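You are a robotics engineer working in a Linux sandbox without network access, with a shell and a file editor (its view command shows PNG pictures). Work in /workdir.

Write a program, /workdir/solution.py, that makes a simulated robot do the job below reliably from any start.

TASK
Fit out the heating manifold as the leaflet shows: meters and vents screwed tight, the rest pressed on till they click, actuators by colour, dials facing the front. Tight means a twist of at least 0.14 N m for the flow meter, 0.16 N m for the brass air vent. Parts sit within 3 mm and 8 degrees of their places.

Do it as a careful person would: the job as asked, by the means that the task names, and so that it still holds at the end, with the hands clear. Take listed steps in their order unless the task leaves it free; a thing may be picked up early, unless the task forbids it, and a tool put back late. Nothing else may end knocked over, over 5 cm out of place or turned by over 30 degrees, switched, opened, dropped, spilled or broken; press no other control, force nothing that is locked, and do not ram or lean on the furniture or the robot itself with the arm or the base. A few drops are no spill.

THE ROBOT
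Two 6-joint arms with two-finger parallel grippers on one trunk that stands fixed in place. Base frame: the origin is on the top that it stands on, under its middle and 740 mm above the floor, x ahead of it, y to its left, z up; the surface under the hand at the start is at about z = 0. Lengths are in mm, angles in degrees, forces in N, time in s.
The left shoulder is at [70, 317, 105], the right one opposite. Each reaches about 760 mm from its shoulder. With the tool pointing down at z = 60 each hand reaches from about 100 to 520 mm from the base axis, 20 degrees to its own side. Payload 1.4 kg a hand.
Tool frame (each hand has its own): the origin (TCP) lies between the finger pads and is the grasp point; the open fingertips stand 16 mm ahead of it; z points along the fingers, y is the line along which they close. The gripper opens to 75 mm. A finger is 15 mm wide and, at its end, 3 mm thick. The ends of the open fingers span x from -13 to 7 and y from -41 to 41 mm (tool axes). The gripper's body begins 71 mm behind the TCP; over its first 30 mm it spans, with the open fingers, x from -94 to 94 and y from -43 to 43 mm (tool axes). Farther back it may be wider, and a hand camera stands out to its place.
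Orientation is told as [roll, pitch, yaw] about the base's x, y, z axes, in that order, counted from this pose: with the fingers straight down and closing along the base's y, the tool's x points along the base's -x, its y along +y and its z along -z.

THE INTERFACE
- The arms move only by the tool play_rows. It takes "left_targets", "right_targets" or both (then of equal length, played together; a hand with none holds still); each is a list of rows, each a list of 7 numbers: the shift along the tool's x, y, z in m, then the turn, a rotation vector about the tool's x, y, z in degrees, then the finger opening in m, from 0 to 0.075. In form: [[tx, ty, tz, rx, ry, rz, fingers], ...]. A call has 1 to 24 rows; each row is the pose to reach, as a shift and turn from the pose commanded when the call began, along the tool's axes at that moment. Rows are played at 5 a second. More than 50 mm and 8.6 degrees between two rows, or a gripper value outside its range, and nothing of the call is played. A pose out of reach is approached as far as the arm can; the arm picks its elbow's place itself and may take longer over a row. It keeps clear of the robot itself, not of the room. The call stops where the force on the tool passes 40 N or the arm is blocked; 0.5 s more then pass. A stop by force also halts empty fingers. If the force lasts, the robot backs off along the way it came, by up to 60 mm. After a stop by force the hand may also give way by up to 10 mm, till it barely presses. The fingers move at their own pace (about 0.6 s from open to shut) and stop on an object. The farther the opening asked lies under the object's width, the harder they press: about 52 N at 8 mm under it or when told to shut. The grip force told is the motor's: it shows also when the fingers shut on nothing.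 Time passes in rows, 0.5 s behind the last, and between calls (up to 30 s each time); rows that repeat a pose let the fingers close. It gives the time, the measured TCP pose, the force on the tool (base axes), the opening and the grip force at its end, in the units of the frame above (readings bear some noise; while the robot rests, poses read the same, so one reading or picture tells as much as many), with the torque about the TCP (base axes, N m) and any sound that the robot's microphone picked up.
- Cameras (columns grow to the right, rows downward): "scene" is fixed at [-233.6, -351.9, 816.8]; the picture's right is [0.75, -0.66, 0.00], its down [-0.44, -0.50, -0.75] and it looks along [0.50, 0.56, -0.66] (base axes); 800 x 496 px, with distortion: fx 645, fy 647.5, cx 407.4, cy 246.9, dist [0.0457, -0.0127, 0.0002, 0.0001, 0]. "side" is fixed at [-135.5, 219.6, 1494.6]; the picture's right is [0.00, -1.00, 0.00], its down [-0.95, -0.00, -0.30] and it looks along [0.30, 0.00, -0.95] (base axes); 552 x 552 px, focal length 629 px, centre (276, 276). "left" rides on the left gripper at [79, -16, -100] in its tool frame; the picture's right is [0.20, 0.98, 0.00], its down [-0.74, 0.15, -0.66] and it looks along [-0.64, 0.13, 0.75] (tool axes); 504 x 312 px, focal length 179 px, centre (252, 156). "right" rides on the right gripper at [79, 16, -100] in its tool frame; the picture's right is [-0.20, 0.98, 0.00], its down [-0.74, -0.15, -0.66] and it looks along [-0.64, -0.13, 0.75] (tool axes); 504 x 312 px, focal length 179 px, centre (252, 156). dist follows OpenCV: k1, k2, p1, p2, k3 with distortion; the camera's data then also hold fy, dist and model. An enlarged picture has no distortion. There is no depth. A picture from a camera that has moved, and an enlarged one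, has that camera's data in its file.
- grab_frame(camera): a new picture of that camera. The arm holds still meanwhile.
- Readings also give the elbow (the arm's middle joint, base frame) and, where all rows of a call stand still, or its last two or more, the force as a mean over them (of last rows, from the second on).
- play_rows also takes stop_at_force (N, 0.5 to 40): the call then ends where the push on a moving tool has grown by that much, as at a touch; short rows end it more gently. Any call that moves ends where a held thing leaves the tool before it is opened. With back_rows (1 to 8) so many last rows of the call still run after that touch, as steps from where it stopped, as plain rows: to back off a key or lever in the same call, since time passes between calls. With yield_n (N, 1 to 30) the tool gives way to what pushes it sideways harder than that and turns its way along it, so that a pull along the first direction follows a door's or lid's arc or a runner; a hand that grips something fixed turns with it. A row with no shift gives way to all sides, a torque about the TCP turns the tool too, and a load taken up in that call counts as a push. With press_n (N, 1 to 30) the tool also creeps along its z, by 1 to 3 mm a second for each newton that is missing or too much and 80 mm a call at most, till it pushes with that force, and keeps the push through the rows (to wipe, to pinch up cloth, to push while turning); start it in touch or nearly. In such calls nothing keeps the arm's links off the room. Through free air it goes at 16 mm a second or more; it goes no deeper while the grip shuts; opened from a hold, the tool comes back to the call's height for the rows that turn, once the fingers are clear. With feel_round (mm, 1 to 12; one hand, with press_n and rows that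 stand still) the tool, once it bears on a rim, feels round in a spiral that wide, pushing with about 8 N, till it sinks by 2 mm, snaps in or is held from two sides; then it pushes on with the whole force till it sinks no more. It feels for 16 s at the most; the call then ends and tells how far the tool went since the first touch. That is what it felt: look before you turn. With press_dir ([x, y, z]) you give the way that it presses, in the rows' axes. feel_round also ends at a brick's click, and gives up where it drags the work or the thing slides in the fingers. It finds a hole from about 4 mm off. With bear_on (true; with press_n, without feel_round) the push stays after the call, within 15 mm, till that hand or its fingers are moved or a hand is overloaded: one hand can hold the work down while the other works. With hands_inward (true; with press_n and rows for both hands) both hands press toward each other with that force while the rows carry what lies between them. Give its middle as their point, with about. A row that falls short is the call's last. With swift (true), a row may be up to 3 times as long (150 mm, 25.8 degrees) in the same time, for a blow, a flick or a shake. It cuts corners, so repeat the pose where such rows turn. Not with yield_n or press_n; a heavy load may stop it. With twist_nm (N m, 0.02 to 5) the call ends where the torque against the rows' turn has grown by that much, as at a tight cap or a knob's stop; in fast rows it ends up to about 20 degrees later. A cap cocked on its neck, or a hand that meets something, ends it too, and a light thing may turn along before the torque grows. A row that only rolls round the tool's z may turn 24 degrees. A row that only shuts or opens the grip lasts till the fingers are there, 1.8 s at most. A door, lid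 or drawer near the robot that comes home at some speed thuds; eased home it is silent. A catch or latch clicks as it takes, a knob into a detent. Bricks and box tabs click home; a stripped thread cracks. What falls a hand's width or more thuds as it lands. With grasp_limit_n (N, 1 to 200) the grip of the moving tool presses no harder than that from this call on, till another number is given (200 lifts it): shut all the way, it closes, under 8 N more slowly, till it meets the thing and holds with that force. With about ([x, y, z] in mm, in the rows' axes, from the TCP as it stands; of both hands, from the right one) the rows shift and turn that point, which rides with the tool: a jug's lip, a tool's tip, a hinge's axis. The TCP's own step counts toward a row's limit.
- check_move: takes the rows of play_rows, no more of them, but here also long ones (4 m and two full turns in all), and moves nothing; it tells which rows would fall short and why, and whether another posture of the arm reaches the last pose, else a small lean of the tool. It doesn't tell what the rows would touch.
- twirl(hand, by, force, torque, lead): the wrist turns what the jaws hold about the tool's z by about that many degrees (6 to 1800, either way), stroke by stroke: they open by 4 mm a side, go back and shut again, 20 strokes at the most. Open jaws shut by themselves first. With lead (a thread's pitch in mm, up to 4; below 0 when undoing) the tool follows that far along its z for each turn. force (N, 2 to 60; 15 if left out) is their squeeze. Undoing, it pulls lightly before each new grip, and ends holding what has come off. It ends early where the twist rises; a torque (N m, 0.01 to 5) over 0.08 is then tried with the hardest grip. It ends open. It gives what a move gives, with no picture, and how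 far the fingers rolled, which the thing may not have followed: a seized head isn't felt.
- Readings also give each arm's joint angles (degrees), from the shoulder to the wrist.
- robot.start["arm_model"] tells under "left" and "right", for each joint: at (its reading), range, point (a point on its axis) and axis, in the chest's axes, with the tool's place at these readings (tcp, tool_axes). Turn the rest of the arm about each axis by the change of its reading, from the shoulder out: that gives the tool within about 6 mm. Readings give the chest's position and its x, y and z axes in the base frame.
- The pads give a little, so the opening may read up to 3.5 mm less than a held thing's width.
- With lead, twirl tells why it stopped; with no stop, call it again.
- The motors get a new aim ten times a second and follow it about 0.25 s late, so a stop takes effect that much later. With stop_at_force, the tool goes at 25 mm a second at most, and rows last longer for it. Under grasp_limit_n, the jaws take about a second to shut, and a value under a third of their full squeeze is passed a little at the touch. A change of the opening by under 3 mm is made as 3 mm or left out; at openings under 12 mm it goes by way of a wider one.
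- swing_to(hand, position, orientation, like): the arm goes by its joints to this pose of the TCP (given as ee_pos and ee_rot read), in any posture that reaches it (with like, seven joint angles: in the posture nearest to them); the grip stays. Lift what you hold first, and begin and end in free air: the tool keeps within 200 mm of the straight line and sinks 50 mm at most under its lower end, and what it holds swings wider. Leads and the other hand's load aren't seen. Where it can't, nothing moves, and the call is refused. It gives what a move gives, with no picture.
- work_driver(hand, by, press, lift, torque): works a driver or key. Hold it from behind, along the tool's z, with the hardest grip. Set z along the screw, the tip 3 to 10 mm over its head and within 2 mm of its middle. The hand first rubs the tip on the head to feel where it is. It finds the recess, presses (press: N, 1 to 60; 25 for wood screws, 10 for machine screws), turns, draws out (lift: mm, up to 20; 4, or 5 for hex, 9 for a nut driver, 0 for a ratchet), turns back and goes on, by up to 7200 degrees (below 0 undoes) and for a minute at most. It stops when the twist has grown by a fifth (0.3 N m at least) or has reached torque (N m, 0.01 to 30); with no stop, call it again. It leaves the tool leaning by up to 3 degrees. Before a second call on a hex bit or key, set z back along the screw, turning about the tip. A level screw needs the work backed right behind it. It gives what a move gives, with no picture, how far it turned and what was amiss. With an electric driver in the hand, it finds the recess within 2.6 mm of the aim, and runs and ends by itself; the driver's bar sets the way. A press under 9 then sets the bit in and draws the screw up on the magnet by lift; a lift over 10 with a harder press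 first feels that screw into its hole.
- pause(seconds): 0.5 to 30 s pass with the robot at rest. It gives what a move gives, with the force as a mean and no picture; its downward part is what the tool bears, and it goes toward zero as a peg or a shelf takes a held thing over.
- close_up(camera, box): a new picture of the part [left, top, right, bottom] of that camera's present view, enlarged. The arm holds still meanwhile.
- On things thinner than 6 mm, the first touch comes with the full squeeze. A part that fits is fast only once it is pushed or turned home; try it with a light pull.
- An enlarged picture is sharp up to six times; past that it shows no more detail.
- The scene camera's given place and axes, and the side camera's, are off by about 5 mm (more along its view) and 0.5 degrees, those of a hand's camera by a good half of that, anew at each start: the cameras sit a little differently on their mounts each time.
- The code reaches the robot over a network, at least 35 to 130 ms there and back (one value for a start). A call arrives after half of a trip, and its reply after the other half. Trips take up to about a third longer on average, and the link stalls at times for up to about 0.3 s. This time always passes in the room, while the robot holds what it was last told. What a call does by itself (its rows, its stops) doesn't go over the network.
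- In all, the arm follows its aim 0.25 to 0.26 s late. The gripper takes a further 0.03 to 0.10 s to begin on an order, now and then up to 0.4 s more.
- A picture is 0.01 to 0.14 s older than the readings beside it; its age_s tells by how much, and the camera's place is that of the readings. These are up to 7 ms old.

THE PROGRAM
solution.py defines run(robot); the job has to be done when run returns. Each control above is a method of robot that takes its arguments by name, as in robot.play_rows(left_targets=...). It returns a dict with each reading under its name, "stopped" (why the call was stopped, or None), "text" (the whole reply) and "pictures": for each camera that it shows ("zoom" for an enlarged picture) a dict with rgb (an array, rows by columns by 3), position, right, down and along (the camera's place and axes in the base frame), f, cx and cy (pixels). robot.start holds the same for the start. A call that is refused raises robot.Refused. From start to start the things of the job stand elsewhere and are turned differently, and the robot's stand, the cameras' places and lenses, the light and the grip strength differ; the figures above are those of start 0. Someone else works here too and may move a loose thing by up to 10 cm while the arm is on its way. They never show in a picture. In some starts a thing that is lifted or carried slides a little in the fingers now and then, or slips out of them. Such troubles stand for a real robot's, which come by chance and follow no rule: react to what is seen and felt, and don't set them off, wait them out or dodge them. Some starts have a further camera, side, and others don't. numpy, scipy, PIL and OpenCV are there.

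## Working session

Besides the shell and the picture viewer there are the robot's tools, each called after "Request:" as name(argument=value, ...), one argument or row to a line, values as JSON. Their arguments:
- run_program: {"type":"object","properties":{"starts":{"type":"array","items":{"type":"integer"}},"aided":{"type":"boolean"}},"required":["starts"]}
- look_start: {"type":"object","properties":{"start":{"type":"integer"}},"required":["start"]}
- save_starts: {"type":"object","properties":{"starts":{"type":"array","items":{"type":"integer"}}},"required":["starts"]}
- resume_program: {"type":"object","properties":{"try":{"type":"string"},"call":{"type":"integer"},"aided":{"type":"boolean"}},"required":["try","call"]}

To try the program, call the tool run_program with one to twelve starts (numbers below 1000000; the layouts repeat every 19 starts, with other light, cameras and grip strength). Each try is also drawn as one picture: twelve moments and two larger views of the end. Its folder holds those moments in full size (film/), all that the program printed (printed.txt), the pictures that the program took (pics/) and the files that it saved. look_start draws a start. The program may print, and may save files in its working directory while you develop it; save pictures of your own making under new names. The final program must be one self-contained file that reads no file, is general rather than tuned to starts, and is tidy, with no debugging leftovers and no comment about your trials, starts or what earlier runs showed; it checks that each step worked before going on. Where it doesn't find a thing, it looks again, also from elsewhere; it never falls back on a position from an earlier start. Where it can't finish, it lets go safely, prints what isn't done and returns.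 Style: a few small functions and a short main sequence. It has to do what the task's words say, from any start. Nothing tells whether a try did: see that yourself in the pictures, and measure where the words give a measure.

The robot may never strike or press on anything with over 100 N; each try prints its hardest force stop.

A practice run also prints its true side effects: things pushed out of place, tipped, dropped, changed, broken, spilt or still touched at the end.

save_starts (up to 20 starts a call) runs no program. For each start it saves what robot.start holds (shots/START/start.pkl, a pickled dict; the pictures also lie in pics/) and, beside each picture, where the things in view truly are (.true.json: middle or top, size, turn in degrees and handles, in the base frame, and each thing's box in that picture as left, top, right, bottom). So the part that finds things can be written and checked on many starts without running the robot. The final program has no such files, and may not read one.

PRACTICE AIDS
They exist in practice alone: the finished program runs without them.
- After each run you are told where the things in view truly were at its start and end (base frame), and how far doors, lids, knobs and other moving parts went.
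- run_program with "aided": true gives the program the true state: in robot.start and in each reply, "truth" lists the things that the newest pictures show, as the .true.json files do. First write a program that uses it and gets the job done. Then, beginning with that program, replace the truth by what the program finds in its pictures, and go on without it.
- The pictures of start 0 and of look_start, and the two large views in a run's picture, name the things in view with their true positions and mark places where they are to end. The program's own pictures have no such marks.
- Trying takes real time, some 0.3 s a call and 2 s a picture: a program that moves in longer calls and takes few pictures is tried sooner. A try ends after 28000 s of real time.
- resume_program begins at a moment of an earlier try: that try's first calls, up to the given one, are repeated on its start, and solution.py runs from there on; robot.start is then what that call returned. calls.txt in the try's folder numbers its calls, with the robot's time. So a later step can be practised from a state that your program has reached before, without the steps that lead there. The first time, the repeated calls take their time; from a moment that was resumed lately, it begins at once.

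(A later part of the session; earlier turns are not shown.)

```bash
cd /workdir; cat src/e_bench.py src/f_find.py
```

```text
from d_arm import *
# ---------------------------------------------------------------- the bench

RNG = np.random.default_rng(0)
KIT = ([("meter", None)] * 4 + [("collar", None)] * 4 + [("vent", None)] * 2 + [("actuator", c) for c in ZONES]
       + [("handle", "red"), ("handle", "blue")] + [("dial", None)] * 2)
LANDMARKS = box((0, 90), (-160, -40, 80, 220), (50, 120))


class Part(Thing):
    """A part of the kit. Its pose is None while its place is unknown."""

    def __init__(self, kind, colour):
        super().__init__(part_solids(kind, colour))
        self.kind, self.colour, self.balls = kind, colour, filling(self.solids)
        self.lifted_solids = part_solids("collar in the air") if kind == "collar" else self.solids
        self.seated = self.fitted = self.doubted = False
        self.name = f"{colour} {kind}" if colour else kind


class Bench:
    """All that is known of the workplace."""

    def __init__(self, robot):
        self.robot, self.arms = robot, [Arm(robot, name) for name in ("left", "right")]
        self.manifold, self.parts = Thing(bar_solids(0) + bar_solids(1)), [Part(*entry) for entry in KIT]
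        self.table = block((-200, 900), (-1200, 1200), (-60, -5))
        self.leaflet, self.rack = Thing(LEAFLET), Thing(RACK)
        self.walls, self.unexplored, self.views, self.false_places, self.bad_poses = [], [], [], [], []

    def visible(self, *but):
        return [t for t in (self.manifold, self.leaflet, self.rack, *self.parts) if t.T is not None and t not in but]

    def obstacles(self, arm, but=None, parked=True):
        return [self.table, *self.walls, *self.unexplored, *self.visible(but),
                *(other.hull(PARKED if parked else other.q) for other in self.arms if other is not arm)]

    def overview(self):
        picture = self.robot.grab_frame(camera="scene")["pictures"]["scene"]
        return View(picture, camera_pose(picture))

    def travel(self, arm, goal):
        """Takes an arm to a posture through free air."""
        if not np.isfinite(goal).all():
            raise Setback("a pose is out of reach")
        arm.withdraw()
        for other in self.arms:
            if other is not arm and norm(other.aim - PARKED) > 1 and norm(goal - PARKED) > 1:
                self.park(other)
        arm.local, arm.lead = np.eye(4), np.zeros(6)
        things, start, rise = self.obstacles(arm, arm.held, False), arm.aim, np.array([0, -1, 0, 0, 0, 0])
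        routes = [[start + a * rise, (start + goal + (a + b) * rise) / 2, goal + b * rise]
                  for a, b in sorted(product((0, 10, 22, 36), repeat=2), key=sum)]
        best = (-np.inf,)
        for k in range(300):
            route = routes[k] if k < len(routes) else best[2] + RNG.normal(0, 12, (3, 6)) * (RNG.random((3, 1)) < 0.5)
            route = np.clip(route, np.minimum(LOWEST + 3, np.minimum(start, goal)), np.maximum(HIGHEST - 3, goal))
            best = max(best, (*route_margins(arm, things, [start, *route, goal]), route), key=lambda b: b[0])
            if best[0] > -4:
                break
        log("   route", k, *best[:2]) if k > 15 else 0  # DBG
        if best[1] < -3:
            raise Setback("there is no free way")
        arm.play([*np.repeat(best[2], (2, 1, 2), 0), goal, goal, goal])

    def park(self, arm):
        self.travel(arm, PARKED)

    def lookouts(self, arm):
        """Postures high above the bench from which the hand camera looks down on it."""
        q = RNG.uniform((-95, -45, 25, -20, 40, -108), (95, 60, 150, 83, 140, 108), (80000, 6))
        cameras = arm.camera(q)
        q = q[(cameras[:, 2, 2] < -0.2) & (cameras[:, 2, 3] > 200) & (cameras[:, 2, 3] < 400)][:8000]
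        gaps = clearance(self.obstacles(arm), arm.balls(q, 75), 30)
        return q[(gaps >= 30) & (arm.self_gaps(q, 75) > 20) & (reserve(q) > 2)]


def route_margins(arm, things, route):
    """How much more room a route has than it should have, and than it must have; its ends may be tight."""
    path = np.r_[[route[0]], arm.spaced(route, 20, 6)]
    load = balls_at(arm.hold, arm.held.balls) if arm.held else np.zeros((0, 4))
    gaps = np.min([clearance(things, arm.balls(path, arm.opening, load), 30),
                   arm.self_gaps(path, arm.opening) + 6, outreach(path) - 30], 0)
    gone = np.r_[0, np.cumsum(norm(np.diff(arm.tool(path)[:, :3, 3], axis=0), axis=1))]
    from_ends = np.array([gone, gone[-1] - gone])
    should, must = (gaps - np.minimum((np.minimum(gaps[[0, -1]], least)[:, None] + 0.15 * from_ends).min(0), most)
                    for least, most in ((30, 28), (3, 10)))
    return should.min() + np.minimum(should, 0).mean(), must.min()


def in_sight(arm, postures, points):
    """How far the camera is from each point in each posture; endless where the point is out of the picture or behind the hand."""
    whole = arm.view(arm.lens)
    in_camera = apply(inv(arm.camera(postures)), points)
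    pixels = whole.pixels(in_camera)
    u, v = np.moveaxis(pixels - whole.centre, -1, 0)
    free = whole.shows(pixels, 25) & (in_camera[..., 2] > 50) & (v < np.maximum(-40, 0.75 * abs(u) - 85))
    return np.where(free, norm(in_camera, axis=-1), np.inf)


def unlike(postures, q):
    return norm((postures - q) * (1, 1.5, 1, 1, 1, 0.5), axis=1)


def find_manifold(bench):
    view, manifold, best = bench.overview(), bench.manifold, (-1, None)
    for middle in range(-375, 376, 150):
        manifold.T = shift(290, middle)
        x, y, yaw = grid(range(210, 380, 5), range(middle - 75, middle + 75, 5), range(-12, 13, 3))
        poses = shift(x, y) @ rz(yaw)
        scores = rate_poses(view, manifold, poses, 1.5, step=6)
        best = max(best, (scores.max(), poses[scores.argmax()]), key=lambda b: b[0])
    manifold.T = best[1]
    T, _ = refine([view], manifold, [6, 4, 3], [10, 10, 0.5, 0.05, 0.05, 3])
    manifold.T = shift(*T[:2, 3]) @ rz(heading(T[:3, 0]))
    bench.walls = [block(*sides, manifold.T) for sides in (
        ((430, 900), (-1500, 900), (0, 900)), ((-900, 900), (670, 1100), (0, 900)), ((0, 900), (-1500, -550), (-90, 55)))]
    bench.unexplored = [block((-900, 900), (-1500, 1500), (-500, 160)), block((200, 900), (-1500, 20), (-500, 270), manifold.T)]
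    log("manifold", round(best[0], 2), round(_, 2), manifold.T[:2, 3])  # DBG
    return view


def sight_manifold(bench, view, doubt):
    """The camera's pose as the manifold in a view tells it, or None; the view's own may be `doubt` degrees off."""
    seen = Thing(bench.manifold.solids, bench.manifold.T)
    angles = np.arange(-doubt, doubt + 0.1, 1)
    a, b, c = grid(angles, angles, angles[::3])
    poses = view.T @ rx(a) @ ry(b) @ rz(c) @ inv(view.T) @ seen.T
    seen.T = poses[rate_poses(view, seen, poses, 3, view.gripper).argmax()]
    T, support = refine([view], seen, [12, 10, 8, 6, 4, 3, 2], [30] * 3 + [6] * 3, view.gripper, step=4)
    log("  sight", round(support, 2), to_twist(inv(view.T) @ bench.manifold.T @ inv(T) @ view.T))  # DBG
    return bench.manifold.T @ inv(T) @ view.T if support > 0.45 else None


def fit_error(arm, postures, cameras, points):
    """Sets the arm's error so that its camera is at the poses found."""
    goal = apply(inv(cameras), points)

    def misfit(error):
        arm.error = error
        now = apply(inv(arm.camera(postures)), points)
        return np.r_[(unit(now) - unit(goal)).ravel() * 200, error / ERROR_SPREAD]

    arm.error = least_squares(misfit, arm.error, loss="soft_l1", x_scale=ERROR_SPREAD).x
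    log("  fit", np.sqrt((misfit(arm.error)[:-18].reshape(len(postures), -1) ** 2).mean(1)).round(2))  # DBG


def calibrate(bench, arm, count=10):
    """Looks at the manifold from postures that differ widely, to learn how the arm differs from its readings."""
    points, pool = apply(bench.manifold.T, LANDMARKS), bench.lookouts(arm)
    worth = np.minimum(250 / in_sight(arm, pool, points), 1).mean(1)
    pool, worth = pool[worth > 0.5 * worth.max()], worth[worth > 0.5 * worth.max()]
    looks, postures, cameras, novelty = [], [], [], np.full(len(pool), 300.0)
    while len(postures) < count and len(looks) < 2 * count:
        q = pool[(novelty * worth).argmax()]
        novelty = np.minimum(novelty, unlike(pool, q))
        with suppress(Setback):
            bench.travel(arm, q)
        looks.append((arm.look(), arm.q))
        camera = sight_manifold(bench, looks[-1][0], 12 if len(postures) < 3 else 6)
        if camera is not None:
            postures.append(arm.q)
            cameras.append(camera)
            fit_error(arm, np.array(postures), np.array(cameras), points)
    bench.park(arm)
    for view, q in looks:
        view.T, view.gripper[0].T = arm.camera(q), arm.tool(q)
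        bench.views.append(view)
    return len(postures) >= count // 2
from e_bench import *
# ---------------------------------------------------------------- finding the parts

CELL = 3
RESTS = dict(meter=[ry(92), shift(z=18)], vent=[ry(87), shift(z=19)], collar=[shift(), ry(90)],
             actuator=[shift(), ry(90), ry(180)], handle=[rx(90), shift(), rx(180)], dial=[ry(-90), shift()])
MARKS = dict(meter=("glass", 60), vent=("brass", 40), collar=("red", 11), actuator=(None, 44), handle=(None, 12),
             dial=("mirror", 51))


def rests(part):
    """The poses in which a part can stand or lie (meters and vents stand in the rack), its middle over the origin."""
    return [shift(*-apply(T, part.middle)[:2], T[2, 3] - apply(T, part.points)[:, 2].min()) @ T for T in RESTS[part.kind]]


def all_round(part, T):
    """Whether a part looks the same however it is turned about the vertical."""
    return part.kind not in ("handle", "dial") and abs(T[2, 2]) > 0.9


def cells(bench, height, every=1):
    """A level sheet of points over the bench."""
    x, y = np.mgrid[-340:425:CELL * every, -640:660:CELL * every]
    return apply(bench.manifold.T, np.dstack([x, y, np.full(x.shape, height)]))


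def screens(bench):
    return [thing for thing in (bench.manifold, bench.leaflet, *POSTS) if thing.T is not None]


def top_view(bench, views, height):
    """How the tone of each cell differs from that of its surroundings, merged from the views."""
    points, total, weight = cells(bench, height), 0, 0
    for view in views:
        worth = view.worth(points, screens(bench))
        total, weight = total + worth[..., None] * np.log(sample(view.smooth, view.project(points)) + 6), weight + worth
    seen = weight > 0.003
    merged = np.exp(total / np.maximum(weight, 1e-9)[..., None]) - 6
    merged[~seen] = np.median(merged[seen], axis=0)
    return (tone(merged) - tone(cv2.medianBlur(merged.clip(0, 255).astype(np.uint8), 41))) * seen[..., None]


def resemblance(change, tones, mirror):
    """How much better these tones explain a change of tone than the bare table does, and the most that they could."""
    expected = tones - TONES["table"]
    if mirror:
        change, expected = (v - 0.85 * v.mean(-1, keepdims=True) for v in (change, expected))
    return norm(change, axis=-1) - norm(change - expected, axis=-1), norm(expected, axis=-1)


def patches(change, paint):
    """How clearly each cell of a top view lies in a patch of this paint."""
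    gained, most = resemblance(change, TONES[paint], paint == "mirror")
    return cv2.GaussianBlur(np.maximum(gained / most, -0.3).astype(np.float32), (0, 0), 5 / CELL)


def peaks(points, match):
    top = (match == cv2.dilate(match, np.ones((13, 13)))) & (match > 0.05)
    return points[top][np.argsort(-match[top])]


def best_views(views, point, things, count):
    around = point + box((-28, 0, 28), (-28, 0, 28), (5,))[None]
    worth = np.array([view.worth(around, things)[0] for view in views])
    worth = np.minimum(worth.max(1), 0.6) * (worth > 0).mean(1) ** 5
    return [views[k] for k in np.argsort(-worth)[:count] if worth[k] > 0.15 * worth.max()]


def colour_evidence(view, thing, others):
    """How much better a thing explains the colours in a view than the bare bench does, and the most that it could."""
    middle, across = thing.centre(), view.T[:3, :2].T
    points = middle + grid(*[np.linspace(-1.4, 1.4, 32) * thing.radius] * 2).T @ across
    points = points[view.shows(view.project(points))]
    first, _ = cast([thing, *others, *view.gripper], view.T[:3, 3], points)
    own = np.array([solid in thing.solids for solid in first], bool)
    if not own.any() or all(first):
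        return 0.0, 1e-6
    tones = sample(view.tones(1), view.project(points)[None])[0]
    change = tones[own] - np.median(tones[~first.astype(bool)], axis=0)
    paints = [solid.paint for solid in first[own]]
    evidence = resemblance(change, np.array([TONES[paint] for paint in paints]), "mirror" in paints)
    return np.sum(evidence, axis=1) * (thing.radius * 2.8 / 31) ** 2


def racked(T):
    return 12 < T[2, 3] < 30 and T[2, 2] > 0.9


def has_room(part, T, others):
    return clearance(others, balls_at(shift(z=10 * racked(T)) @ T, part.balls)[None])[0] > -7


def fit_at(views, part, rest, place, others):
    """The best pose of a part that rests with its mark near a place, and how well the views bear it out."""
    trial, tries = Thing(part.solids), []
    x, y = grid(*[range(-15, 16, 3)] * 2)
    for yaw in [0] if all_round(part, rest) else range(0, 360, 20):
        turned = rz(yaw) @ rest
        trial.T = shift(*(place - apply(turned, (0, 0, MARKS[part.kind][1])))[:2]) @ turned
        poses = shift(x, y) @ trial.T
        scores = sum(rate_poses(view, trial, poses, 2) for view in views[:3])
        if has_room(part, poses[scores.argmax()], others):
            tries.append((scores.max(), poses[scores.argmax()]))
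    found = [(None, 0, 0, 0)]
    for _, trial.T in sorted(tries, key=lambda t: -t[0])[:3]:
        trial.T, _ = refine(views, trial, [5, 4, 3], [6, 6, 1, 0.2, 0.2, 12], others, step=3)
        found.append((trial.T, *judge(views, trial, others)))
    return max(found, key=lambda f: f[1] * f[3])


def judge(views, thing, others):
    """How well views bear a thing out: edges, likeness of the colours and the weight of that evidence."""
    x, y = grid(*[(-4, -2, 0, 2, 4)] * 2)
    poses, edges, colours = shift(x, y) @ thing.T, [], []
    for view in views:
        scores = rate_poses(view, thing, poses, 1.5, [*others, *view.gripper], 3)
        edges.append(scores.max())
        colours.append(colour_evidence(view, Thing(thing.solids, poses[scores.argmax()]), others))
    gained, most = np.mean(colours, axis=0)
    return np.mean(edges), gained / most, gained


def likely_places(bench, top, part, rest, others, count):
    """Where a part's mark may be if it rests so: over the rack's holes, or where a top view has its paint."""
    paint, mark = MARKS[part.kind]
    height = apply(rest, (0, 0, mark))[2]
    if racked(rest):
        places = apply(bench.rack.T, np.insert(RACK_HOLES[part.kind], 2, height, axis=1))
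    else:
        height = 15 * round((height + 4) / 15)
        places = peaks(cells(bench, height), patches(top(height), paint or part.colour))
    return places[clearance(others, np.insert(places, 3, 0, axis=1)[:, None]) > 4][:count]


def sightings(bench, views, top, part, count):
    """Poses that a part may have, each with the weight of the evidence for it."""
    found, others = [], bench.visible() + POSTS
    for rest in rests(part):
        for place in likely_places(bench, top, part, rest, others + STAND, count):
            near = best_views(views, place, screens(bench), 4)
            if near:
                T, edges, likeness, weight = fit_at(near, part, rest, place, others)
                log(f"    {part.name} {place.round()} {edges:.2f} {likeness:.2f} {weight:.0f}")  # DBG
                if racked(rest) and edges > 0.35:
                    found.append((edges * max(weight, 200), T))
                elif edges > 0.3 and edges * likeness > (0.05 if part.kind in RACK_HOLES else 0.12):
                    found.append((edges * weight * (0.4 if part.kind == "dial" and T[2, 2] > 0.9 else 1), T))
    return found


def locate(bench, views, wanted, trust=0.3):
    """Gives a place to each of the wanted parts that the views show; places that once proved false get less trust."""
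    top = cache(partial(top_view, bench, views))
    for greys in (False, True, True):
        missing = [part for part in wanted if part.T is None and (greys or part.kind != "dial")]
        found = [(weight * trust ** sum(norm(apply(T, part.middle) - place) < 20 for place in bench.false_places), name, T)
                 for name, part in {part.name: part for part in missing}.items()
                 for weight, T in sightings(bench, views, top, part, 4 + sum(p.name == name for p in missing))]
        for weight, name, T in sorted(found, key=lambda entry: -entry[0]):
            part = next((part for part in missing if part.name == name and part.T is None), None)
            if part and weight and has_room(part, T, bench.visible()):
                part.T = T
                log("  found", name, part.centre().round(), weight)  # DBG


def find_leaflet(bench):
    leaflet, middle = bench.leaflet, bench.manifold.T @ shift(210, -330)
    leaflet.T = middle
    views = best_views(bench.views, middle[:3, 3], [bench.manifold], 5)
    x, y, yaw = grid(range(-60, 61, 5), range(-150, 151, 5), range(-14, 15, 2))
    poses = middle @ shift(x, y) @ rz(yaw)
    scores = sum(rate_poses(view, leaflet, poses, 3, [bench.manifold, *view.gripper], 8) for view in views)
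    leaflet.T = poses[scores.argmax()]
    log("leaflet", scores.max() / len(views), to_twist(inv(bench.manifold.T) @ leaflet.T))  # DBG


def find_rack(bench):
    """Finds the rack by the meters and vents that stand in it."""
    points, top = cells(bench, 60), top_view(bench, bench.views, 60)
    match = dict(meter=patches(top, "glass"), vent=patches(top, "brass"))
    anchors = peaks(points, match["meter"])[:12]
    k, x, y, yaw = grid(range(len(anchors)), (-4, 0, 4), (-4, 0, 4), range(-60, 61, 2))
    poses = shift(*anchors[k.astype(int), :2].T) @ shift(x, y) @ rz(yaw) @ shift(64)
    scores = 0
    for kind, holes in RACK_HOLES.items():
        at = apply(inv(bench.manifold.T) @ poses, np.insert(holes, 2, 0, axis=1))
        corner = apply(inv(bench.manifold.T), points[0, 0])
        scores = scores + sample(match[kind], (at - corner)[..., 1::-1] / CELL + 0.5).clip(-0.1, 0.4).sum(1)
    stock = {part: shift(*hole) @ rests(part)[1] for kind, holes in RACK_HOLES.items()
             for part, hole in zip((part for part in bench.parts if part.kind == kind), holes)}
    full = Thing(RACK + [Solid(s.paint, apply(T, s.points)) for part, T in stock.items() for s in part.solids],
                 poses[scores.argmax()])
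    views = best_views(bench.views, full.centre(), screens(bench), 5)
    bench.rack.T, _ = refine(views, full, [8, 6, 5, 4, 3], [6, 6, 0.5, 0.1, 0.1, 5], [bench.manifold], step=3)
    log("rack", scores.max(), _, to_twist(inv(bench.manifold.T) @ bench.rack.T))  # DBG
    for part, T in stock.items():
        part.T = bench.rack.T @ T


def tour(bench, points, views, most, enough=0.25):
    """Adds pictures to the views till a sheet of points has been seen well enough."""
    seen = sum((view.worth(points, screens(bench)) for view in views), np.zeros(points.shape[:2]))
    for arm in sorted(bench.arms, key=lambda arm: norm(points.mean((0, 1)) - arm.foot[:3, 3])):
        pool, flat = bench.lookouts(arm), points.reshape(-1, 3)
        gains = steepness(arm.camera(pool)[:, 2, 3:] - flat[:, 2], in_sight(arm, pool, flat))
        gains *= (norm(flat - arm.foot[:3, 3], axis=1) < 700) & (flat[:, 0] > 0)
        novelty = np.ones(len(pool))
        for _ in range(most):
            need = np.exp(-seen.ravel() / enough)
            worth = (need * (1 - np.exp(-gains / 0.25))).mean(1) * novelty
            if worth.max() < 0.006:
                break
            novelty = np.minimum(novelty, unlike(pool, pool[worth.argmax()]) / 60)
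            with suppress(Setback):
                bench.travel(arm, pool[worth.argmax()])
                views.append(arm.look())
                seen += views[-1].worth(points, screens(bench))
        bench.park(arm)


def read_labels(bench):
    """The colours of the rear bar's labels, from left to right."""
    spots = apply(bench.manifold.T @ BARS[1], np.array([box((-19.2,), (y - 17, y, y + 17), (57, 73)) for y in PORTS])[:, :, None])
    changes = np.zeros((4, 3))
    for view in bench.views:
        flat = spots.reshape(-1, 3)
        _, depth = cast([bench.manifold, *view.gripper], view.T[:3, 3], flat)
        clear = (depth > norm(flat - view.T[:3, 3], axis=1) - 1) & view.shows(view.project(flat))
        if clear.all() and view.T[0, 3] < flat[0, 0] - 60:
            tones = np.median(sample(view.tones(1), view.project(flat).reshape(4, -1, 2)), axis=1)
            changes += tones - tones.mean(0)
    return max(permutations(ZONES), key=lambda order: (changes * [TONES[colour] for colour in order]).sum())


def survey(bench):
    """Learns where everything is."""
    for _ in range(3):
        find_manifold(bench)
        bench.views = []
        for arm in bench.arms:
            bench.park(arm)
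        if all(calibrate(bench, arm) for arm in bench.arms):
            break
    else:
        raise Setback("the manifold was not found")
    for enough in (0.25, 1):
        tour(bench, cells(bench, 10, 12), bench.views, 12, enough)
        for part in bench.parts:
            part.T = None
        find_leaflet(bench)
        find_rack(bench)
        locate(bench, bench.views, bench.parts)
        if all(part.T is not None for part in bench.parts):
            break
    bench.zones = read_labels(bench)
    bench.manifold = Thing(bench.manifold.solids + label_solids(bench.zones), bench.manifold.T)
    bench.unexplored = []
```

```bash
cd /workdir; cat src/g_plan.py
```

```text
from f_find import *
# ---------------------------------------------------------------- planning

EASY, BACK = 6, 40
THREADED = ("meter", "vent")
# How far above its seat a part meets each edge that it has to pass.
EDGES = dict(meter=[7.5], vent=[7.5], collar=[73, 37.5], actuator=[12.4], handle=[10], dial=[24.3])


class Grasp:
    """A way to hold a part: the tool's pose in the part's frame, the width there, and how much it is avoided."""

    def __init__(self, tool, width, cost=0):
        self.tool, self.width, self.cost = tool, width, cost
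        self.steep, self.by_wall = tool[2, 2] < -0.93, width < 8


def across(width, height, ahead, pitches, turn=np.eye(4), cost=0):
    """Grasps of the point at a height on a part's axis, which lies so far ahead of the TCP."""
    return [Grasp(shift(z=height) @ turn @ ry(-pitch) @ DOWN @ shift(z=-ahead), width, cost) for pitch in pitches]


STEEP, FLAT = (0, 8, -15, 15, -30, 30, 45), (60, 75, 90, 110, 130, -50, -70, -90, -110, -130)
GRASPS = dict(
    meter=across(19, 57, 0, STEEP) + across(19, 48, 8, FLAT),
    vent=across(34, 44, 0, STEEP) + across(32, 33, 3, FLAT),
    collar=across(33, 11, 9, STEEP) + across(33, 11, 4, FLAT) + across(33, 17, 11, (*STEEP, 51), cost=3)
    + [grasp for side, lean in product((-1, 1), (0, 14, 28))
       for grasp in across(5, 22, 8, (0, 12, -12), shift(1.5, 13.6 * side) @ rx(-lean * side), cost=2 + lean / 20)],
    actuator=across(42, 40, 0, STEEP) + across(42, 40, 5, FLAT) + across(42, 42, 10, STEEP, cost=3),
    handle=across(18, 10, 8, STEEP) + across(60, 15, 10, (68, *FLAT), rz(90))
    + across(16, 8, 10, STEEP, rx(90)) + across(16, 8, 10, STEEP, rx(90) @ rz(180)),
    dial=across(14, 55, 0, STEEP, rz(90)) + across(40, 51, 6, STEEP)
    + [grasp for angle in (0, -25, 25, -50, 50, 130, 155, 180, 205, 230)
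       for grasp in across(40, 51, 11.5, FLAT[:5], rx(angle), cost=abs(angle) > 0)])


def spins(part):
    """The turns about its axis that leave a part the same."""
    return rz(np.arange(0, 360, 180 if part.kind in ("handle", "dial") else 15))


def lift_of(part, T):
    """How far a part has to rise straight up to get clear; 0 on the table, which it leaves along the tool."""
    return EDGES[part.kind][0] + 25 if T[2, 3] > 75 else 25 * racked(T)


def way_eases(bench, arm, part, T, openings, ways):
    """The least gap (mm) or joint reserve (degrees) at tool poses and on the ways (poses, openings) from them."""
    reach, things = reserve(arm.joints(T)), bench.obstacles(arm, part)
    ease = np.where(T[..., 2, 2] < 0.1, np.minimum(reach + 1, 12), -99)
    for way, openings in [(T, openings), *ways]:
        for opening in np.unique(openings):
            k = (ease > -3) & (openings == opening)
            q = arm.reaching(way[k])
            room, q = reserve(q) + 6, np.nan_to_num(q)
            ease[k] = np.min([ease[k], room, clearance(things, arm.balls(q, opening), 12), arm.self_gaps(q, opening) - 5], 0)
    for bad in bench.bad_poses:
        ease = ease - 3 * (norm(((T - bad) * (2, 2, 2, 0.04)).reshape(*T.shape[:-2], 16), axis=-1) < 1.4)
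    return np.where(ease > -3, np.minimum(ease, 8 + ease / 10) + np.minimum(reach, 30) / 30, -99)


def eases(bench, arm, part, poses, grasps, lifted=True):
    """How freely an arm takes or leaves a part, by pose, grasp and spin."""
    T = np.asarray(poses)[:, None, None] @ spins(part) @ np.array([grasp.tool for grasp in grasps])[:, None]
    widths, costs = np.array([(grasp.width, grasp.cost) for grasp in grasps]).T[..., None]
    lift = lift_of(part, poses[0])
    openings = opening_for(widths, poses[0])
    ways = [(T @ shift(z=-k * max(BACK, lift - 15)), openings) for k in (0.5, 1)]
    ways += [(shift(z=k * lift) @ T, widths) for k in (0.4, 0.7, 1) if lift and lifted]
    return way_eases(bench, arm, part, T, openings, ways) - costs - T[..., 2, 2]


def opening_for(width, T):
    return np.minimum(width + (10 if T[2, 3] > 75 else 14), 75)


def roomy_opening(bench, arm, part, grasp, T):
    """The opening that leaves the fingers as much room round a part as they have beside them."""
    q, things = arm.reaching(T @ shift(z=np.array([0, -12, -24]))), bench.obstacles(arm, part)
    openings = np.minimum(opening_for(grasp.width, part.T) + np.array([0, 4, 8, 12]) * (not grasp.by_wall), 75)
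    rooms = [min((opening - grasp.width) / 2, clearance(things, balls_at(arm.tool(q), finger_balls(opening))).min() + 1)
             for opening in openings]
    return openings[np.argmax(rooms)]


def pick_ease(bench, part, T):
    return max(eases(bench, arm, part, [T], GRASPS[part.kind]).max() for arm in bench.arms)


def free_poses(bench, part):
    """Poses at free places of the table in which a part can be left for a while."""
    points = cells(bench, 15, 8).reshape(-1, 3)
    room = clearance([*bench.visible(part), *bench.walls, *STAND], np.insert(points, 3, 0, axis=1)[:, None], 110)
    room = np.where((room > 45) & (points[:, 0] > 110), room, -1e3)
    for bad in bench.bad_poses:
        room[norm(points - bad[:3, 3], axis=1) < 70] -= 60
    left, right = (norm(points - arm.foot[:3, 3], axis=1) for arm in bench.arms)
    poses = []
    for off in (abs(left - 400), abs(right - 400), abs(left - 290), abs(right - 290), *[np.maximum(left, right)] * 2):
        place = points[(room - 0.4 * off).argmax()]
        room = np.where(norm(points - place, axis=1) < 100, -1e3, room)
        poses += [shift(*place[:2]) @ rz(yaw) @ rest for rest in rests(part)[:1 + (part.kind in ("collar", "actuator"))]
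                  for yaw in ([0] if all_round(part, rest) else range(0, 360, 30))]
    return np.array(poses)


def route(bench, part, seat, grasps, takes):
    """The first move on a part's easiest way to its seat: ease, arm, grasp and the part's next pose.

    `takes` tells how easily each arm gets each grasp now. Where no grasp serves at both ends, the part
    is left on the table and taken anew, twice at the most.
    """
    every = grasps + [grasp for grasp in GRASPS[part.kind] if grasp not in grasps]
    goals = seat @ rz(np.arange(0, 180, 15)) if part.kind == "dial" else seat[None]
    puts = np.array([eases(bench, arm, part, goals, every) for arm in bench.arms])
    if part.kind in THREADED:
        puts = np.min([np.roll(puts, k, -1) for k in range(4)], 0)
    puts -= np.array([1.5 * (not grasp.steep) + 99 * grasp.by_wall for grasp in every])[:, None]
    onward = puts
    if np.minimum(takes, onward.max((1, 3))[:, :len(grasps)]).max() < EASY:
        spots = free_poses(bench, part)
        stays = np.array([eases(bench, arm, part, spots, every) for arm in bench.arms])
        worth = puts.max((1, 3))
        for _ in range(2):
            spot_worth = np.minimum(stays.max(3), worth[:, None]).max((0, 2)) - 2
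            relays = np.minimum(stays, spot_worth[:, None, None]) + stays / 100
            worth = np.maximum(worth, relays.max((1, 3)))
        goals, onward = np.r_[goals, spots], np.concatenate([onward, relays], 1)
    onward, takes = onward[:, :, :len(grasps)], takes[:, None, :, None]
    total = np.minimum(takes, onward) + (takes + onward) / 20
    arm, goal, grasp, spin = np.unravel_index(total.argmax(), total.shape)
    return total.max(), bench.arms[arm], grasps[grasp], goals[goal] @ spins(part)[spin]


def plan_pick(bench, part, seat):
    """The ease of a part's way to its seat, and the arm, the grasp and the tool's pose for its first pick."""
    grasps = GRASPS[part.kind]
    takes = np.array([eases(bench, arm, part, [part.T], grasps)[0] for arm in bench.arms])
    ease, arm, grasp, _ = route(bench, part, seat, grasps, takes.max(2))
    spin = takes[bench.arms.index(arm), grasps.index(grasp)].argmax()
    return ease, arm, grasp, part.T @ spins(part)[spin] @ grasp.tool


def plan_drag(bench, part):
    """How shut fingers set on a hemmed-in part draw it into the open: ease, arm, the tool's pose and the shift."""
    top = apply(part.T, (0, 0, 51)) if part.kind == "dial" else part.centre()
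    top[2] = part.corners()[:, 2].max() - 5 * (part.kind == "collar" and all_round(part, part.T))
    azimuth, lean, roll = grid(range(0, 360, 20), (0, 12, 24, 36, 48), range(0, 360, 20))
    T = shift(*top) @ rz(azimuth) @ ry(-lean) @ rz(roll - azimuth) @ DOWN @ shift(z=-16)
    starts = {arm: way_eases(bench, arm, part, T, 0, [(T @ shift(z=-BACK), 0)]) - lean / 30 for arm in bench.arms}
    things, best = [*bench.visible(part), *bench.walls, *STAND], (-99, None, None, None)
    for direction, length in product(range(0, 360, 20), (35, 65, 105)):
        path = shift(*np.outer(apply(rz(direction), (length, 0, 0)), np.linspace(0, 1, 8)))
        gaps = clearance(things, balls_at(path @ part.T, part.balls), 8)
        if gaps.min() > min(gaps[0], 3) - 2 and gaps[-1] >= 8:
            after = pick_ease(bench, part, path[-1] @ part.T) - 1
            for arm, start in starts.items() if after > best[0] else ():
                k = np.argsort(-start)[:60]
                ease = np.minimum(start[k], way_eases(bench, arm, part, path[-1] @ T[k], 0, [(S @ T[k], 0) for S in path[2:-1:2]]))
                worth = min(ease.max(), after) + after / 10 + gaps.mean() / 4 - length / 70 - 2
                best = max(best, (worth, arm, T[k[ease.argmax()]], path[-1]), key=lambda b: b[0])
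    return best
```

```bash
cd /workdir; cat src/h_work.py
```

```text
from g_plan import *
# ---------------------------------------------------------------- looking closely


def about(point, T):
    """The motion T as made about a point."""
    return shift(*point) @ T @ shift(*-point)


def inspect(bench, arm, part):
    """Fits a loose part's pose to close pictures. If they don't show it, it is lost; but not twice running."""
    others, seen = [*bench.visible(part), arm.gripper()], Thing(part.solids, part.T)
    x, y, yaw = grid(range(-12, 13, 2), range(-12, 13, 2), [0] if all_round(part, part.T) else range(-20, 21, 5))
    poses, whole = shift(x, y) @ about(part.centre(), rz(yaw)) @ part.T, arm.look()
    seen.T = poses[(rate_poses(whole, seen, poses, 2, others, 3) - np.hypot(x, y) / 400).argmax()]
    view = arm.zoom(seen.corners())
    seen.T, support = refine([view], seen, [4, 3, 2, 1, 0.7], [4, 4, 2.5, 0.3, 0.3, 8], others)
    gained, most = colour_evidence(whole, seen, bench.visible(part))
    log("  inspect", part.name, support, gained / most, seen.centre() - part.centre(), to_twist(seen.T @ inv(part.T))[3:])  # DBG
    snap("inspect " + part.name, view, [seen], others)  # DBG
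    if support > (0.3 if racked(part.T) else 0.4 if gained > 0 else 0.6):
        part.T, part.doubted = seen.T, False
    elif not part.doubted:
        raise Lost(f"the {part.name} is not where it was")


def see_held(arm):
    """Fits the held part's pose in the fingers to close pictures."""
    part, tool = arm.held, arm.tool()
    others, whole = [arm.gripper()], arm.look()
    x, z, pitch = grid(range(-8, 9, 2), range(-8, 13, 2), range(-28, 29, 4))
    poses = tool @ shift(x, 0, z) @ about(np.array([0, 0, 6.0]), ry(pitch)) @ arm.hold
    rates = rate_poses(whole, Thing(part.lifted_solids, part.T), poses, 1.5, others, 3) - np.sqrt(x ** 2 + z ** 2 + pitch ** 2 / 4) / 120
    guesses = np.array([part.T, poses[np.where(pitch == 0, rates, -9).argmax()], poses[rates.argmax()]])
    view = arm.zoom(apply(guesses, part.points).reshape(-1, 3))
    fits = [refine([view], Thing(part.lifted_solids, T), [3, 2, 1, 0.7], [2, 1.5, 2, 1.5, 4, 1.5], others, tool) for T in guesses]
    T, support = max(fits, key=lambda fit: fit[1] - angle_between(fit[0][:3, 2], part.T[:3, 2]) / 100)
    log("  held", support, to_twist(inv(tool) @ T @ inv(arm.hold)), "of", *[f[1] for f in fits], pitch[rates.argmax()])  # DBG
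    snap("held " + part.name, view, [Thing(part.lifted_solids, T)], others)  # DBG
    if support > 0.35:
        part.T, arm.hold = T, inv(tool) @ T


def see_seat(bench, arm, seat):
    """Corrects the arm's place by close pictures of the manifold round a seat."""
    views = [arm.zoom(seat[:3, 3] + box((-50, 0, 50), (-70, 0, 70), (-15, 25)), 0), arm.look()]
    others = [arm.gripper(), *(part for part in bench.parts if part.seated or part is arm.held)]
    T, support = refine(views, bench.manifold, [5, 3, 2, 1, 0.7], [4, 4, 4, 0.4, 0.4, 0.4], others)
    log("  seat", support, apply(T @ inv(bench.manifold.T), seat[:3, 3]) - seat[:3, 3])  # DBG
    snap("seat", views[0], [Thing(bench.manifold.solids, T)], others)  # DBG
    if support < 0.4:
        raise Setback("the manifold is not seen well")
    arm.local = bench.manifold.T @ inv(T) @ arm.local
    arm.take(arm.reply)


def search(bench, part, near):
    """Looks for a part round a place, then all over the bench."""
    for arm in bench.arms:
        arm.grip(75)
    x, y = np.mgrid[-120:121:20, -120:121:20]
    views, part.T = [], None
    for points, most, trust in ((np.dstack([x + near[0], y + near[1], 0 * x + 10]), 4, 0), (cells(bench, 10, 12), 14, 0.3)):
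        tour(bench, points, views, most, 1)
        locate(bench, views, [part], trust)
        if part.T is not None:
            return


# ---------------------------------------------------------------- moving the parts


class Lost(Setback):
    """The part in work is not where it was thought to be."""


def close_on(arm, part, grasp, T):
    """Brings the open fingers round a part along the tool, and grips it."""
    back = max(BACK, lift_of(part, part.T) - 15)
    arm.way_out = T @ shift(z=-back)
    arm.settle(T @ shift(z=12 - back), arm.way_out, 1.2)
    arm.line(T, 4)
    log("   at", to_twist(inv(T) @ arm.tool()))  # DBG
    if (inv(T) @ arm.tool())[2, 3] < -9:
        raise Setback("the fingers are held up")
    arm.grip(0)
    log("  grip", arm.width, "for", grasp.width, arm.reply[arm.name + "_grasp_force"])  # DBG
    if not -6 < arm.width - grasp.width < 4:
        raise (Setback if part.seated and arm.width > 5 else Lost)(f"the fingers missed the {part.name}")
    arm.held, arm.hold, arm.grasp, arm.taken_at = part, inv(T) @ part.T, grasp, T


def release(arm):
    """Lets go of the held part where it is and takes the fingers away."""
    part, arm.held = arm.held, None
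    T = arm.tool()
    arm.grip(opening_for(arm.grasp.width, part.T))
    arm.way_out = T @ shift(z=-max(BACK, lift_of(part, part.T) - 15))
    arm.withdraw()


def pick(bench, part, arm, grasp, T):
    tool, before = inv(part.T) @ T, part.T
    arm.grip(roomy_opening(bench, arm, part, grasp, T))
    bench.travel(arm, arm.reaching(T @ shift(z=-BACK - 5)))
    inspect(bench, arm, part)
    if norm(apply(before, part.middle) - part.centre()) > 9 or angle_between(before[:3, 2], part.T[:3, 2]) > 12:
        raise Setback(f"the {part.name} has shifted")
    T, lift = part.T @ tool, lift_of(part, part.T)
    close_on(arm, part, grasp, T)
    arm.way_out = shift(z=lift) @ T if lift else arm.way_out
    arm.withdraw()
    see_held(arm)


def drag(bench, part, arm, T, move):
    """Draws a part over the table with the shut fingers set on it."""
    bench.bad_poses.append(T)
    arm.grip(0, 10)
    bench.travel(arm, arm.reaching(T @ shift(z=-BACK)))
    before = part.centre()
    inspect(bench, arm, part)
    T = shift(*(part.centre() - before)) @ T
    arm.way_out = T @ shift(z=-BACK)
    arm.settle(T @ shift(z=-8), T @ shift(z=-22), 1.5)
    arm.line(shift(z=-6) @ T, 3)
    start = apply(arm.tool(), arm.point())
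    for beyond, depth in ((0, 6), (15, 5), (30, 4)):
        arm.line(shift(*beyond * unit(move[:2, 3]), -depth) @ move @ T, 4)
        gone = apply(arm.tool(), arm.point()) - start
        log("  dragged", gone, "for", move[:3, 3], "z", arm.tool()[2, 3] - T[2, 3], arm.reply[arm.name + "_ft_force"])  # DBG
        if norm(gone - move[:3, 3]) < 13:
            break
    part.T, arm.lead = shift(*gone[:2]) @ part.T, np.zeros(6)
    arm.play([arm.q])
    arm.way_out = shift(z=8) @ arm.tool() @ shift(z=-BACK)
    arm.withdraw()
    inspect(bench, arm, part)


def set_down(bench, arm, P):
    part, T = arm.held, P @ inv(arm.hold)
    bench.bad_poses.append(T)
    bench.travel(arm, arm.reaching(T @ shift(z=-BACK)))
    see_held(arm)
    T = P @ inv(arm.hold)
    arm.way_out = T @ shift(z=-BACK)
    arm.settle(shift(z=10) @ T, shift(z=22) @ T, 2)
    arm.line(shift(z=-2.5) @ T, 3)
    log("  down", to_twist(inv(P) @ part.T))  # DBG
    if height(part, P) > 9:
        raise Setback(f"something lies under the {part.name}")
    bench.bad_poses.pop()
    part.T = shift(*(part.T - P)[:2, 3]) @ P
    release(arm)


def put_back(bench, arm):
    """Leaves the held part where it was taken."""
    T = shift(z=3) @ arm.taken_at
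    above = shift(z=25) @ T if racked(T @ arm.hold) else T @ shift(z=-BACK)
    bench.travel(arm, arm.reaching(above))
    arm.settle(between(above, T, 10)[0], above, 2)
    arm.line(T, 3)
    arm.held.T = arm.taken_at @ inv(arm.grasp.tool)
    release(arm)


def height(part, seat):
    return part.T[2, 3] - seat[2, 3]


def on_axis(part, seat, rise=0):
    """The pose of a part at a height over its seat, with the turn that it has."""
    return shift(z=rise) @ seat @ rz(heading((inv(seat) @ part.T)[:3, 0]))


def press(arm, seat, forces):
    """Presses the held part down with each force in turn for as long as it sinks, till it clicks."""
    part, lead = arm.held, arm.lead
    T = on_axis(part, seat) @ inv(arm.hold)
    for force in forces:
        before = np.inf
        while not arm.clicked and -8 < height(part, seat) < before - 3:
            before, arm.lead = height(part, seat), lead + arm.strain(force)
            arm.line(shift(z=before - 5) @ T, 3)
            log("   push", force, (part.T - seat)[:3, 3], arm.reply[arm.name + "_ft_force"])  # DBG
    arm.lead = lead
    arm.line(shift(z=height(part, seat)) @ T, 4)


def put_on(bench, arm, seat):
    """Lines the held part up over its seat and lowers it till it is engaged."""
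    part, edges = arm.held, EDGES[arm.held.kind]

    def above(rise):
        return shift(z=rise) @ seat @ inv(arm.hold)

    bench.bad_poses.append(above(0))
    bench.travel(arm, arm.reaching(above(lift_of(part, seat)), arm.point()))
    for nudge in (0, 1, -1, 2, -2):
        arm.way_out = above(lift_of(part, seat))
        arm.settle(above(edges[0] + 10), above(edges[0] + 22), 8)
        arm.lead = arm.aim - arm.q
        see_seat(bench, arm, seat)
        see_held(arm)
        aside = shift(*nudge * 1.2 * unit((arm.camera() - seat)[:2, 3]))
        for edge in edges:
            arm.settle(aside @ above(edge + 4), aside @ above(edge + 16), 0.6)
            arm.line(aside @ above(edge - 10), 3)
            log("  lowered", (part.T - seat)[:3, 3], "tilt", angle_between(part.T[:3, 2], UP), arm.reply[arm.name + "_ft_force"])  # DBG
            if height(part, seat) > edge - 4:
                break
        if part.kind in THREADED:
            part.seated = thread_caught(bench, arm, seat)
        else:
            press(arm, seat, (0, 4, 7))
            log("  rests", (part.T - seat)[:3, 3])  # DBG
            part.seated = height(part, seat) < edges[-1] - 3.2
        if part.seated:
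            return bench.bad_poses.pop()
        arm.withdraw()
    raise Setback(f"the {part.name} does not go on")


# ---------------------------------------------------------------- fastening

TIGHT, TURNING_GRIP = 0.22, dict(meter=44, vent=25)


def free_arc(bench, arm, seat):
    """How far the hand can turn the held part on its seat, either way from where it is."""
    grasp = Grasp(inv(arm.hold), arm.grasp.width)
    free = eases(bench, arm, arm.held, [on_axis(arm.held, seat)], [grasp], lifted=False)[0, 0]
    free = free > min(3, free[0] - 1)
    return [15 * sign * np.argmin(np.r_[free[::sign][sign > 0:][:12], False]) for sign in (1, -1)]


def swivel(arm, seat, T, start, end, **options):
    """Takes the tool along an arc about a seat's axis; the angles count from the pose T."""
    angles = np.linspace(start, end, int(abs(end - start) / 7) + 2)[1:]
    return arm.follow(about(seat[:3, 3], rz(angles)) @ T, **options)


def thread_caught(bench, arm, seat):
    """Gives a lowered part its first turn, and tries it with a light pull."""
    part = arm.held
    swivel(arm, seat, arm.tool(arm.aim - arm.lead), 0, max(free_arc(bench, arm, seat)[1], -120))
    T, before = on_axis(part, seat, EDGES[part.kind][0]) @ inv(arm.hold), height(part, seat)
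    log("  turned", (part.T - seat)[:3, 3], arm.reply[arm.name + "_wrist_torque"])  # DBG
    arm.way_out = shift(z=25) @ T
    arm.line(shift(z=14) @ T, 3)
    caught = height(part, seat) - before < 3.5
    log("  pulled", height(part, seat) - before, arm.reply[arm.name + "_ft_force"])  # DBG
    if caught:
        arm.line(T, 4)
    return caught


def regrasp(bench, part, seat):
    """Grips a part that is on its seat from above."""
    grasps = [grasp for grasp in GRASPS[part.kind] if grasp.steep and not grasp.cost]
    ease = np.array([eases(bench, arm, part, [part.T], grasps, lifted=False)[0] for arm in bench.arms])
    k, g, spin = np.unravel_index(ease.argmax(), ease.shape)
    take_seated(bench, bench.arms[k], part, grasps[g], part.T @ spins(part)[spin] @ grasps[g].tool)
    return bench.arms[k]


def take_seated(bench, arm, part, grasp, T):
    bench.bad_poses.append(T)
    arm.grip(roomy_opening(bench, arm, part, grasp, T))
    bench.travel(arm, arm.reaching(T @ shift(z=-max(BACK, lift_of(part, part.T) - 15))))
    see_seat(bench, arm, part.T)
    close_on(arm, part, grasp, T)
    bench.bad_poses.pop()


def tighten(bench, arm, seat):
    """Screws the held part down, stroke by stroke, till two strokes running end at the twist that makes it tight."""
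    part, angle, stops = arm.held, 0, 0
    start, end = free_arc(bench, arm, seat)
    start, end = min(start, max(end, -60) + 135), max(end, min(start, 60) - 135)
    T = on_axis(part, seat, 4) @ inv(arm.hold)
    log("  arc", start, end)  # DBG
    for _ in range(2400 // max(start - end, 30)):
        arm.held = None
        arm.grip(arm.grasp.width + 10)
        swivel(arm, seat, T, angle, start)
        log("   back", to_twist(inv(about(seat[:3, 3], rz(start)) @ T) @ arm.tool()))  # DBG
        arm.grip(0, TURNING_GRIP[part.kind])
        if arm.width < arm.grasp.width - 6:
            raise Lost(f"the {part.name} has left its port")
        arm.held = part
        stops = stops + 1 if swivel(arm, seat, T, start, end, twist_nm=TIGHT) else 0
        angle = heading((arm.tool() @ inv(T))[:3, 0])
        log("   stroke", _, stops, angle, arm.width, arm.reply[arm.name + "_wrist_torque"], arm.reply[arm.name + "_ft_force"])  # DBG
        if stops == 2:
            return
    raise Setback(f"the {part.name} does not get tight")


def turn_dial(bench, part, seat):
    """Turns a dial in its socket till it is as the seat has it; gives the arm that holds it then."""
    grasps = [grasp for grasp in GRASPS["dial"] if grasp.tool[2, 2] < -0.7 and not grasp.cost]
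    for _ in range(4):
        yaw, tries = heading((inv(seat) @ part.T)[:3, 0]), []
        for arm, end in product(bench.arms, (-yaw, 360 * np.sign(yaw) - yaw)):
            angles = np.linspace(0, end, 25)
            ease = np.minimum.accumulate(eases(bench, arm, part, part.T @ rz(angles), grasps, lifted=False))
            worth = np.minimum(ease, 5) * 100 + ease * 3 - abs(end - angles)[:, None, None] - abs(end) / 20
            k, g, spin = np.unravel_index(worth.argmax(), worth.shape)
            tries.append((worth.max(), arm, grasps[g], spins(part)[spin], angles[k], k == 24))
        _, arm, grasp, spin, angle, arrived = max(tries, key=lambda t: t[0])
        log("  turn dial", yaw, angle, _, GRASPS["dial"].index(grasp))  # DBG
        T = part.T @ spin @ grasp.tool
        take_seated(bench, arm, part, grasp, T)
        swivel(arm, seat, T, 0, angle, twist_nm=0.3)
        log("  turned", to_twist(inv(seat) @ part.T))  # DBG
        if arrived or arm.clicked:
            return arm
        leave_seated(arm, seat)
    raise Setback("the dial can't be turned to the front")


def leave_seated(arm, seat):
    part = arm.held
    part.T = on_axis(part, seat, np.clip(height(part, seat), 0, 8))
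    release(arm)


def fasten(bench, part, seat):
    """Screws or presses home a part that is on its seat."""
    arm = next((arm for arm in bench.arms if arm.held), None)
    if arm and not arm.clicked and (part.kind == "dial" or not arm.grasp.steep):
        arm = leave_seated(arm, seat)
    arm = arm or (turn_dial(bench, part, seat) if part.kind == "dial" else regrasp(bench, part, seat))
    if part.kind in THREADED:
        tighten(bench, arm, seat)
    else:
        press(arm, seat, (10, 17, 23, 28, 32))
    leave_seated(arm, seat)
    if part.kind not in THREADED and not arm.clicked:
        part.T = part.T @ rz(180)
        raise Setback(f"the {part.name} did not click")
    if part.kind in THREADED and stands_high(bench, arm, part, seat):
        raise Setback(f"the {part.name} is not screwed down")
    stands_high(bench, arm, part, seat) if part.kind == "dial" else 0  # DBG
    part.T, part.fitted = on_axis(part, seat), True


def stands_high(bench, arm, part, seat):
    """Whether a close picture shows a part well above its seat."""
    see_seat(bench, arm, seat)
    part.T = on_axis(part, seat)
    view, others = arm.zoom(part.corners()), [*bench.visible(part), arm.gripper()]
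    T, support = refine([view], part, [4, 3, 2, 1, 0.7], [0.7, 0.7, 4, 1, 1, 6], others)
    log("  check", part.name, support, to_twist(inv(seat) @ T))  # DBG
    snap("check " + part.name, view, [Thing(part.solids, T)], others)  # DBG
    return support > 0.55 and T[2, 3] - seat[2, 3] > 3.5


# ---------------------------------------------------------------- the job


def seats(bench):
    """What goes where, in the leaflet's order."""
    front, rear = (bench.manifold.T @ bar for bar in BARS)
    return ([("meter", front @ shift(0, y, 86)) for y in PORTS]
            + [("collar", front @ shift(0, y, 83.2)) for y in PORTS]
            + [("vent", bar @ shift(0, VENT_Y, 86)) for bar in (front, rear)]
            + [(f"{colour} actuator", rear @ shift(0, y, 88.6)) for y, colour in zip(PORTS, bench.zones)]
            + [(f"{colour} handle", bar @ shift(0, VALVE_Y, 90.7) @ rz(90)) for colour, bar in (("blue", rear), ("red", front))]
            + [("dial", bar @ shift(0, DIAL_Y, 84.5)) for bar in (rear, front)])


def fetch(bench, part, seat):
    """Picks a part up, or first draws it into the open."""
    ease, *plan = plan_pick(bench, part, seat)
    log(" pick", part.name, part.centre(), ease, plan[0].name, GRASPS[part.kind].index(plan[1]))  # DBG
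    if ease < 4 and not lift_of(part, part.T):
        drag_ease, *drag_plan = plan_drag(bench, part)
        log(" drag", drag_ease)  # DBG
        if drag_ease > max(ease + 1, -2):
            return drag(bench, part, *drag_plan)
    if ease < -1:
        raise Lost(f"the {part.name} is out of reach")
    bench.bad_poses.append(plan[-1])
    pick(bench, part, *plan)
    bench.bad_poses.pop()


def deliver(bench, arm, seat):
    """Takes the held part to its seat, or to a place where it can be gripped better."""
    takes = np.array([[20 if other is arm else -99] for other in bench.arms])
    ease, _, _, P = route(bench, arm.held, seat, [Grasp(inv(arm.hold), arm.grasp.width)], takes)
    log(" deliver", ease, P[:3, 3])  # DBG
    if ease < -2:
        put_back(bench, arm)
        raise Setback("the part sits badly in the fingers")
    (put_on if P[2, 3] > 75 else set_down)(bench, arm, P)


def recover(bench, part, seat, trouble):
    """Frees the hands after a setback, and looks for the part if it is lost."""
    lost = isinstance(trouble, Lost)
    if lost and part.T is not None:
        bench.false_places.append(part.centre())
    for arm in bench.arms:
        with suppress(Setback):
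            if arm.held and (arm.width < arm.grasp.width - 6 or "left the tool" in str(trouble)):
                arm.held, lost = None, True
            if arm.held and part.seated:
                leave_seated(arm, seat)
            if not arm.held and arm.way_out is not None and arm.opening < 1 < arm.width:
                arm.grip(min(arm.width + 12, 75))
            arm.withdraw()
    if lost:
        part.seated, part.doubted = False, True
        with suppress(Setback):
            search(bench, part, seat[:3, 3] if part.T is None else part.centre())


def install(bench, name, seat):
    """Gets one part onto its seat and fast; tells whether that worked."""
    spare = [part for part in bench.parts if part.name == name and not part.fitted]
    part, setbacks = max(spare, key=lambda part: -99 if part.T is None else pick_ease(bench, part, part.T)), 0
    part = next((p for p in spare if p.seated or any(a.held is p for a in bench.arms)), part)  # DBG
    log("==", name)  # DBG
    for arm in bench.arms:
        arm.clicked = False
    for _ in range(30):
        holder = next((arm for arm in bench.arms if arm.held), None)
        keep(name, bench)  # DBG
        try:
            if part.T is None:
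                raise Lost(f"the {name} has not been seen")
            elif part.seated:
                fasten(bench, part, seat)
                return True
            elif holder:
                deliver(bench, holder, seat)
            else:
                fetch(bench, part, seat)
        except Setback as trouble:
            log("!! SETBACK", trouble)  # DBG
            recover(bench, part, seat, trouble)
            setbacks += 1
            if setbacks > 10:
                break
    return False


def clear_hands(bench):
    """Leaves the hands empty and out of the way."""
    for arm in bench.arms:
        with suppress(Setback):
            if arm.held:
                put_back(bench, arm)
    for arm in bench.arms:
        with suppress(Setback):
            bench.park(arm)


def run(robot):
    bench = Bench(robot)
    try:
        survey(bench)
    except Setback as trouble:
        print(f"Nothing is fitted: {trouble}.")
        return
    todo = seats(bench)
    while todo and install(bench, *todo[0]):
        del todo[0]
    clear_hands(bench)
    print(f"Not fitted: {', '.join(name for name, _ in todo)}." if todo else "All parts are fitted.")
```

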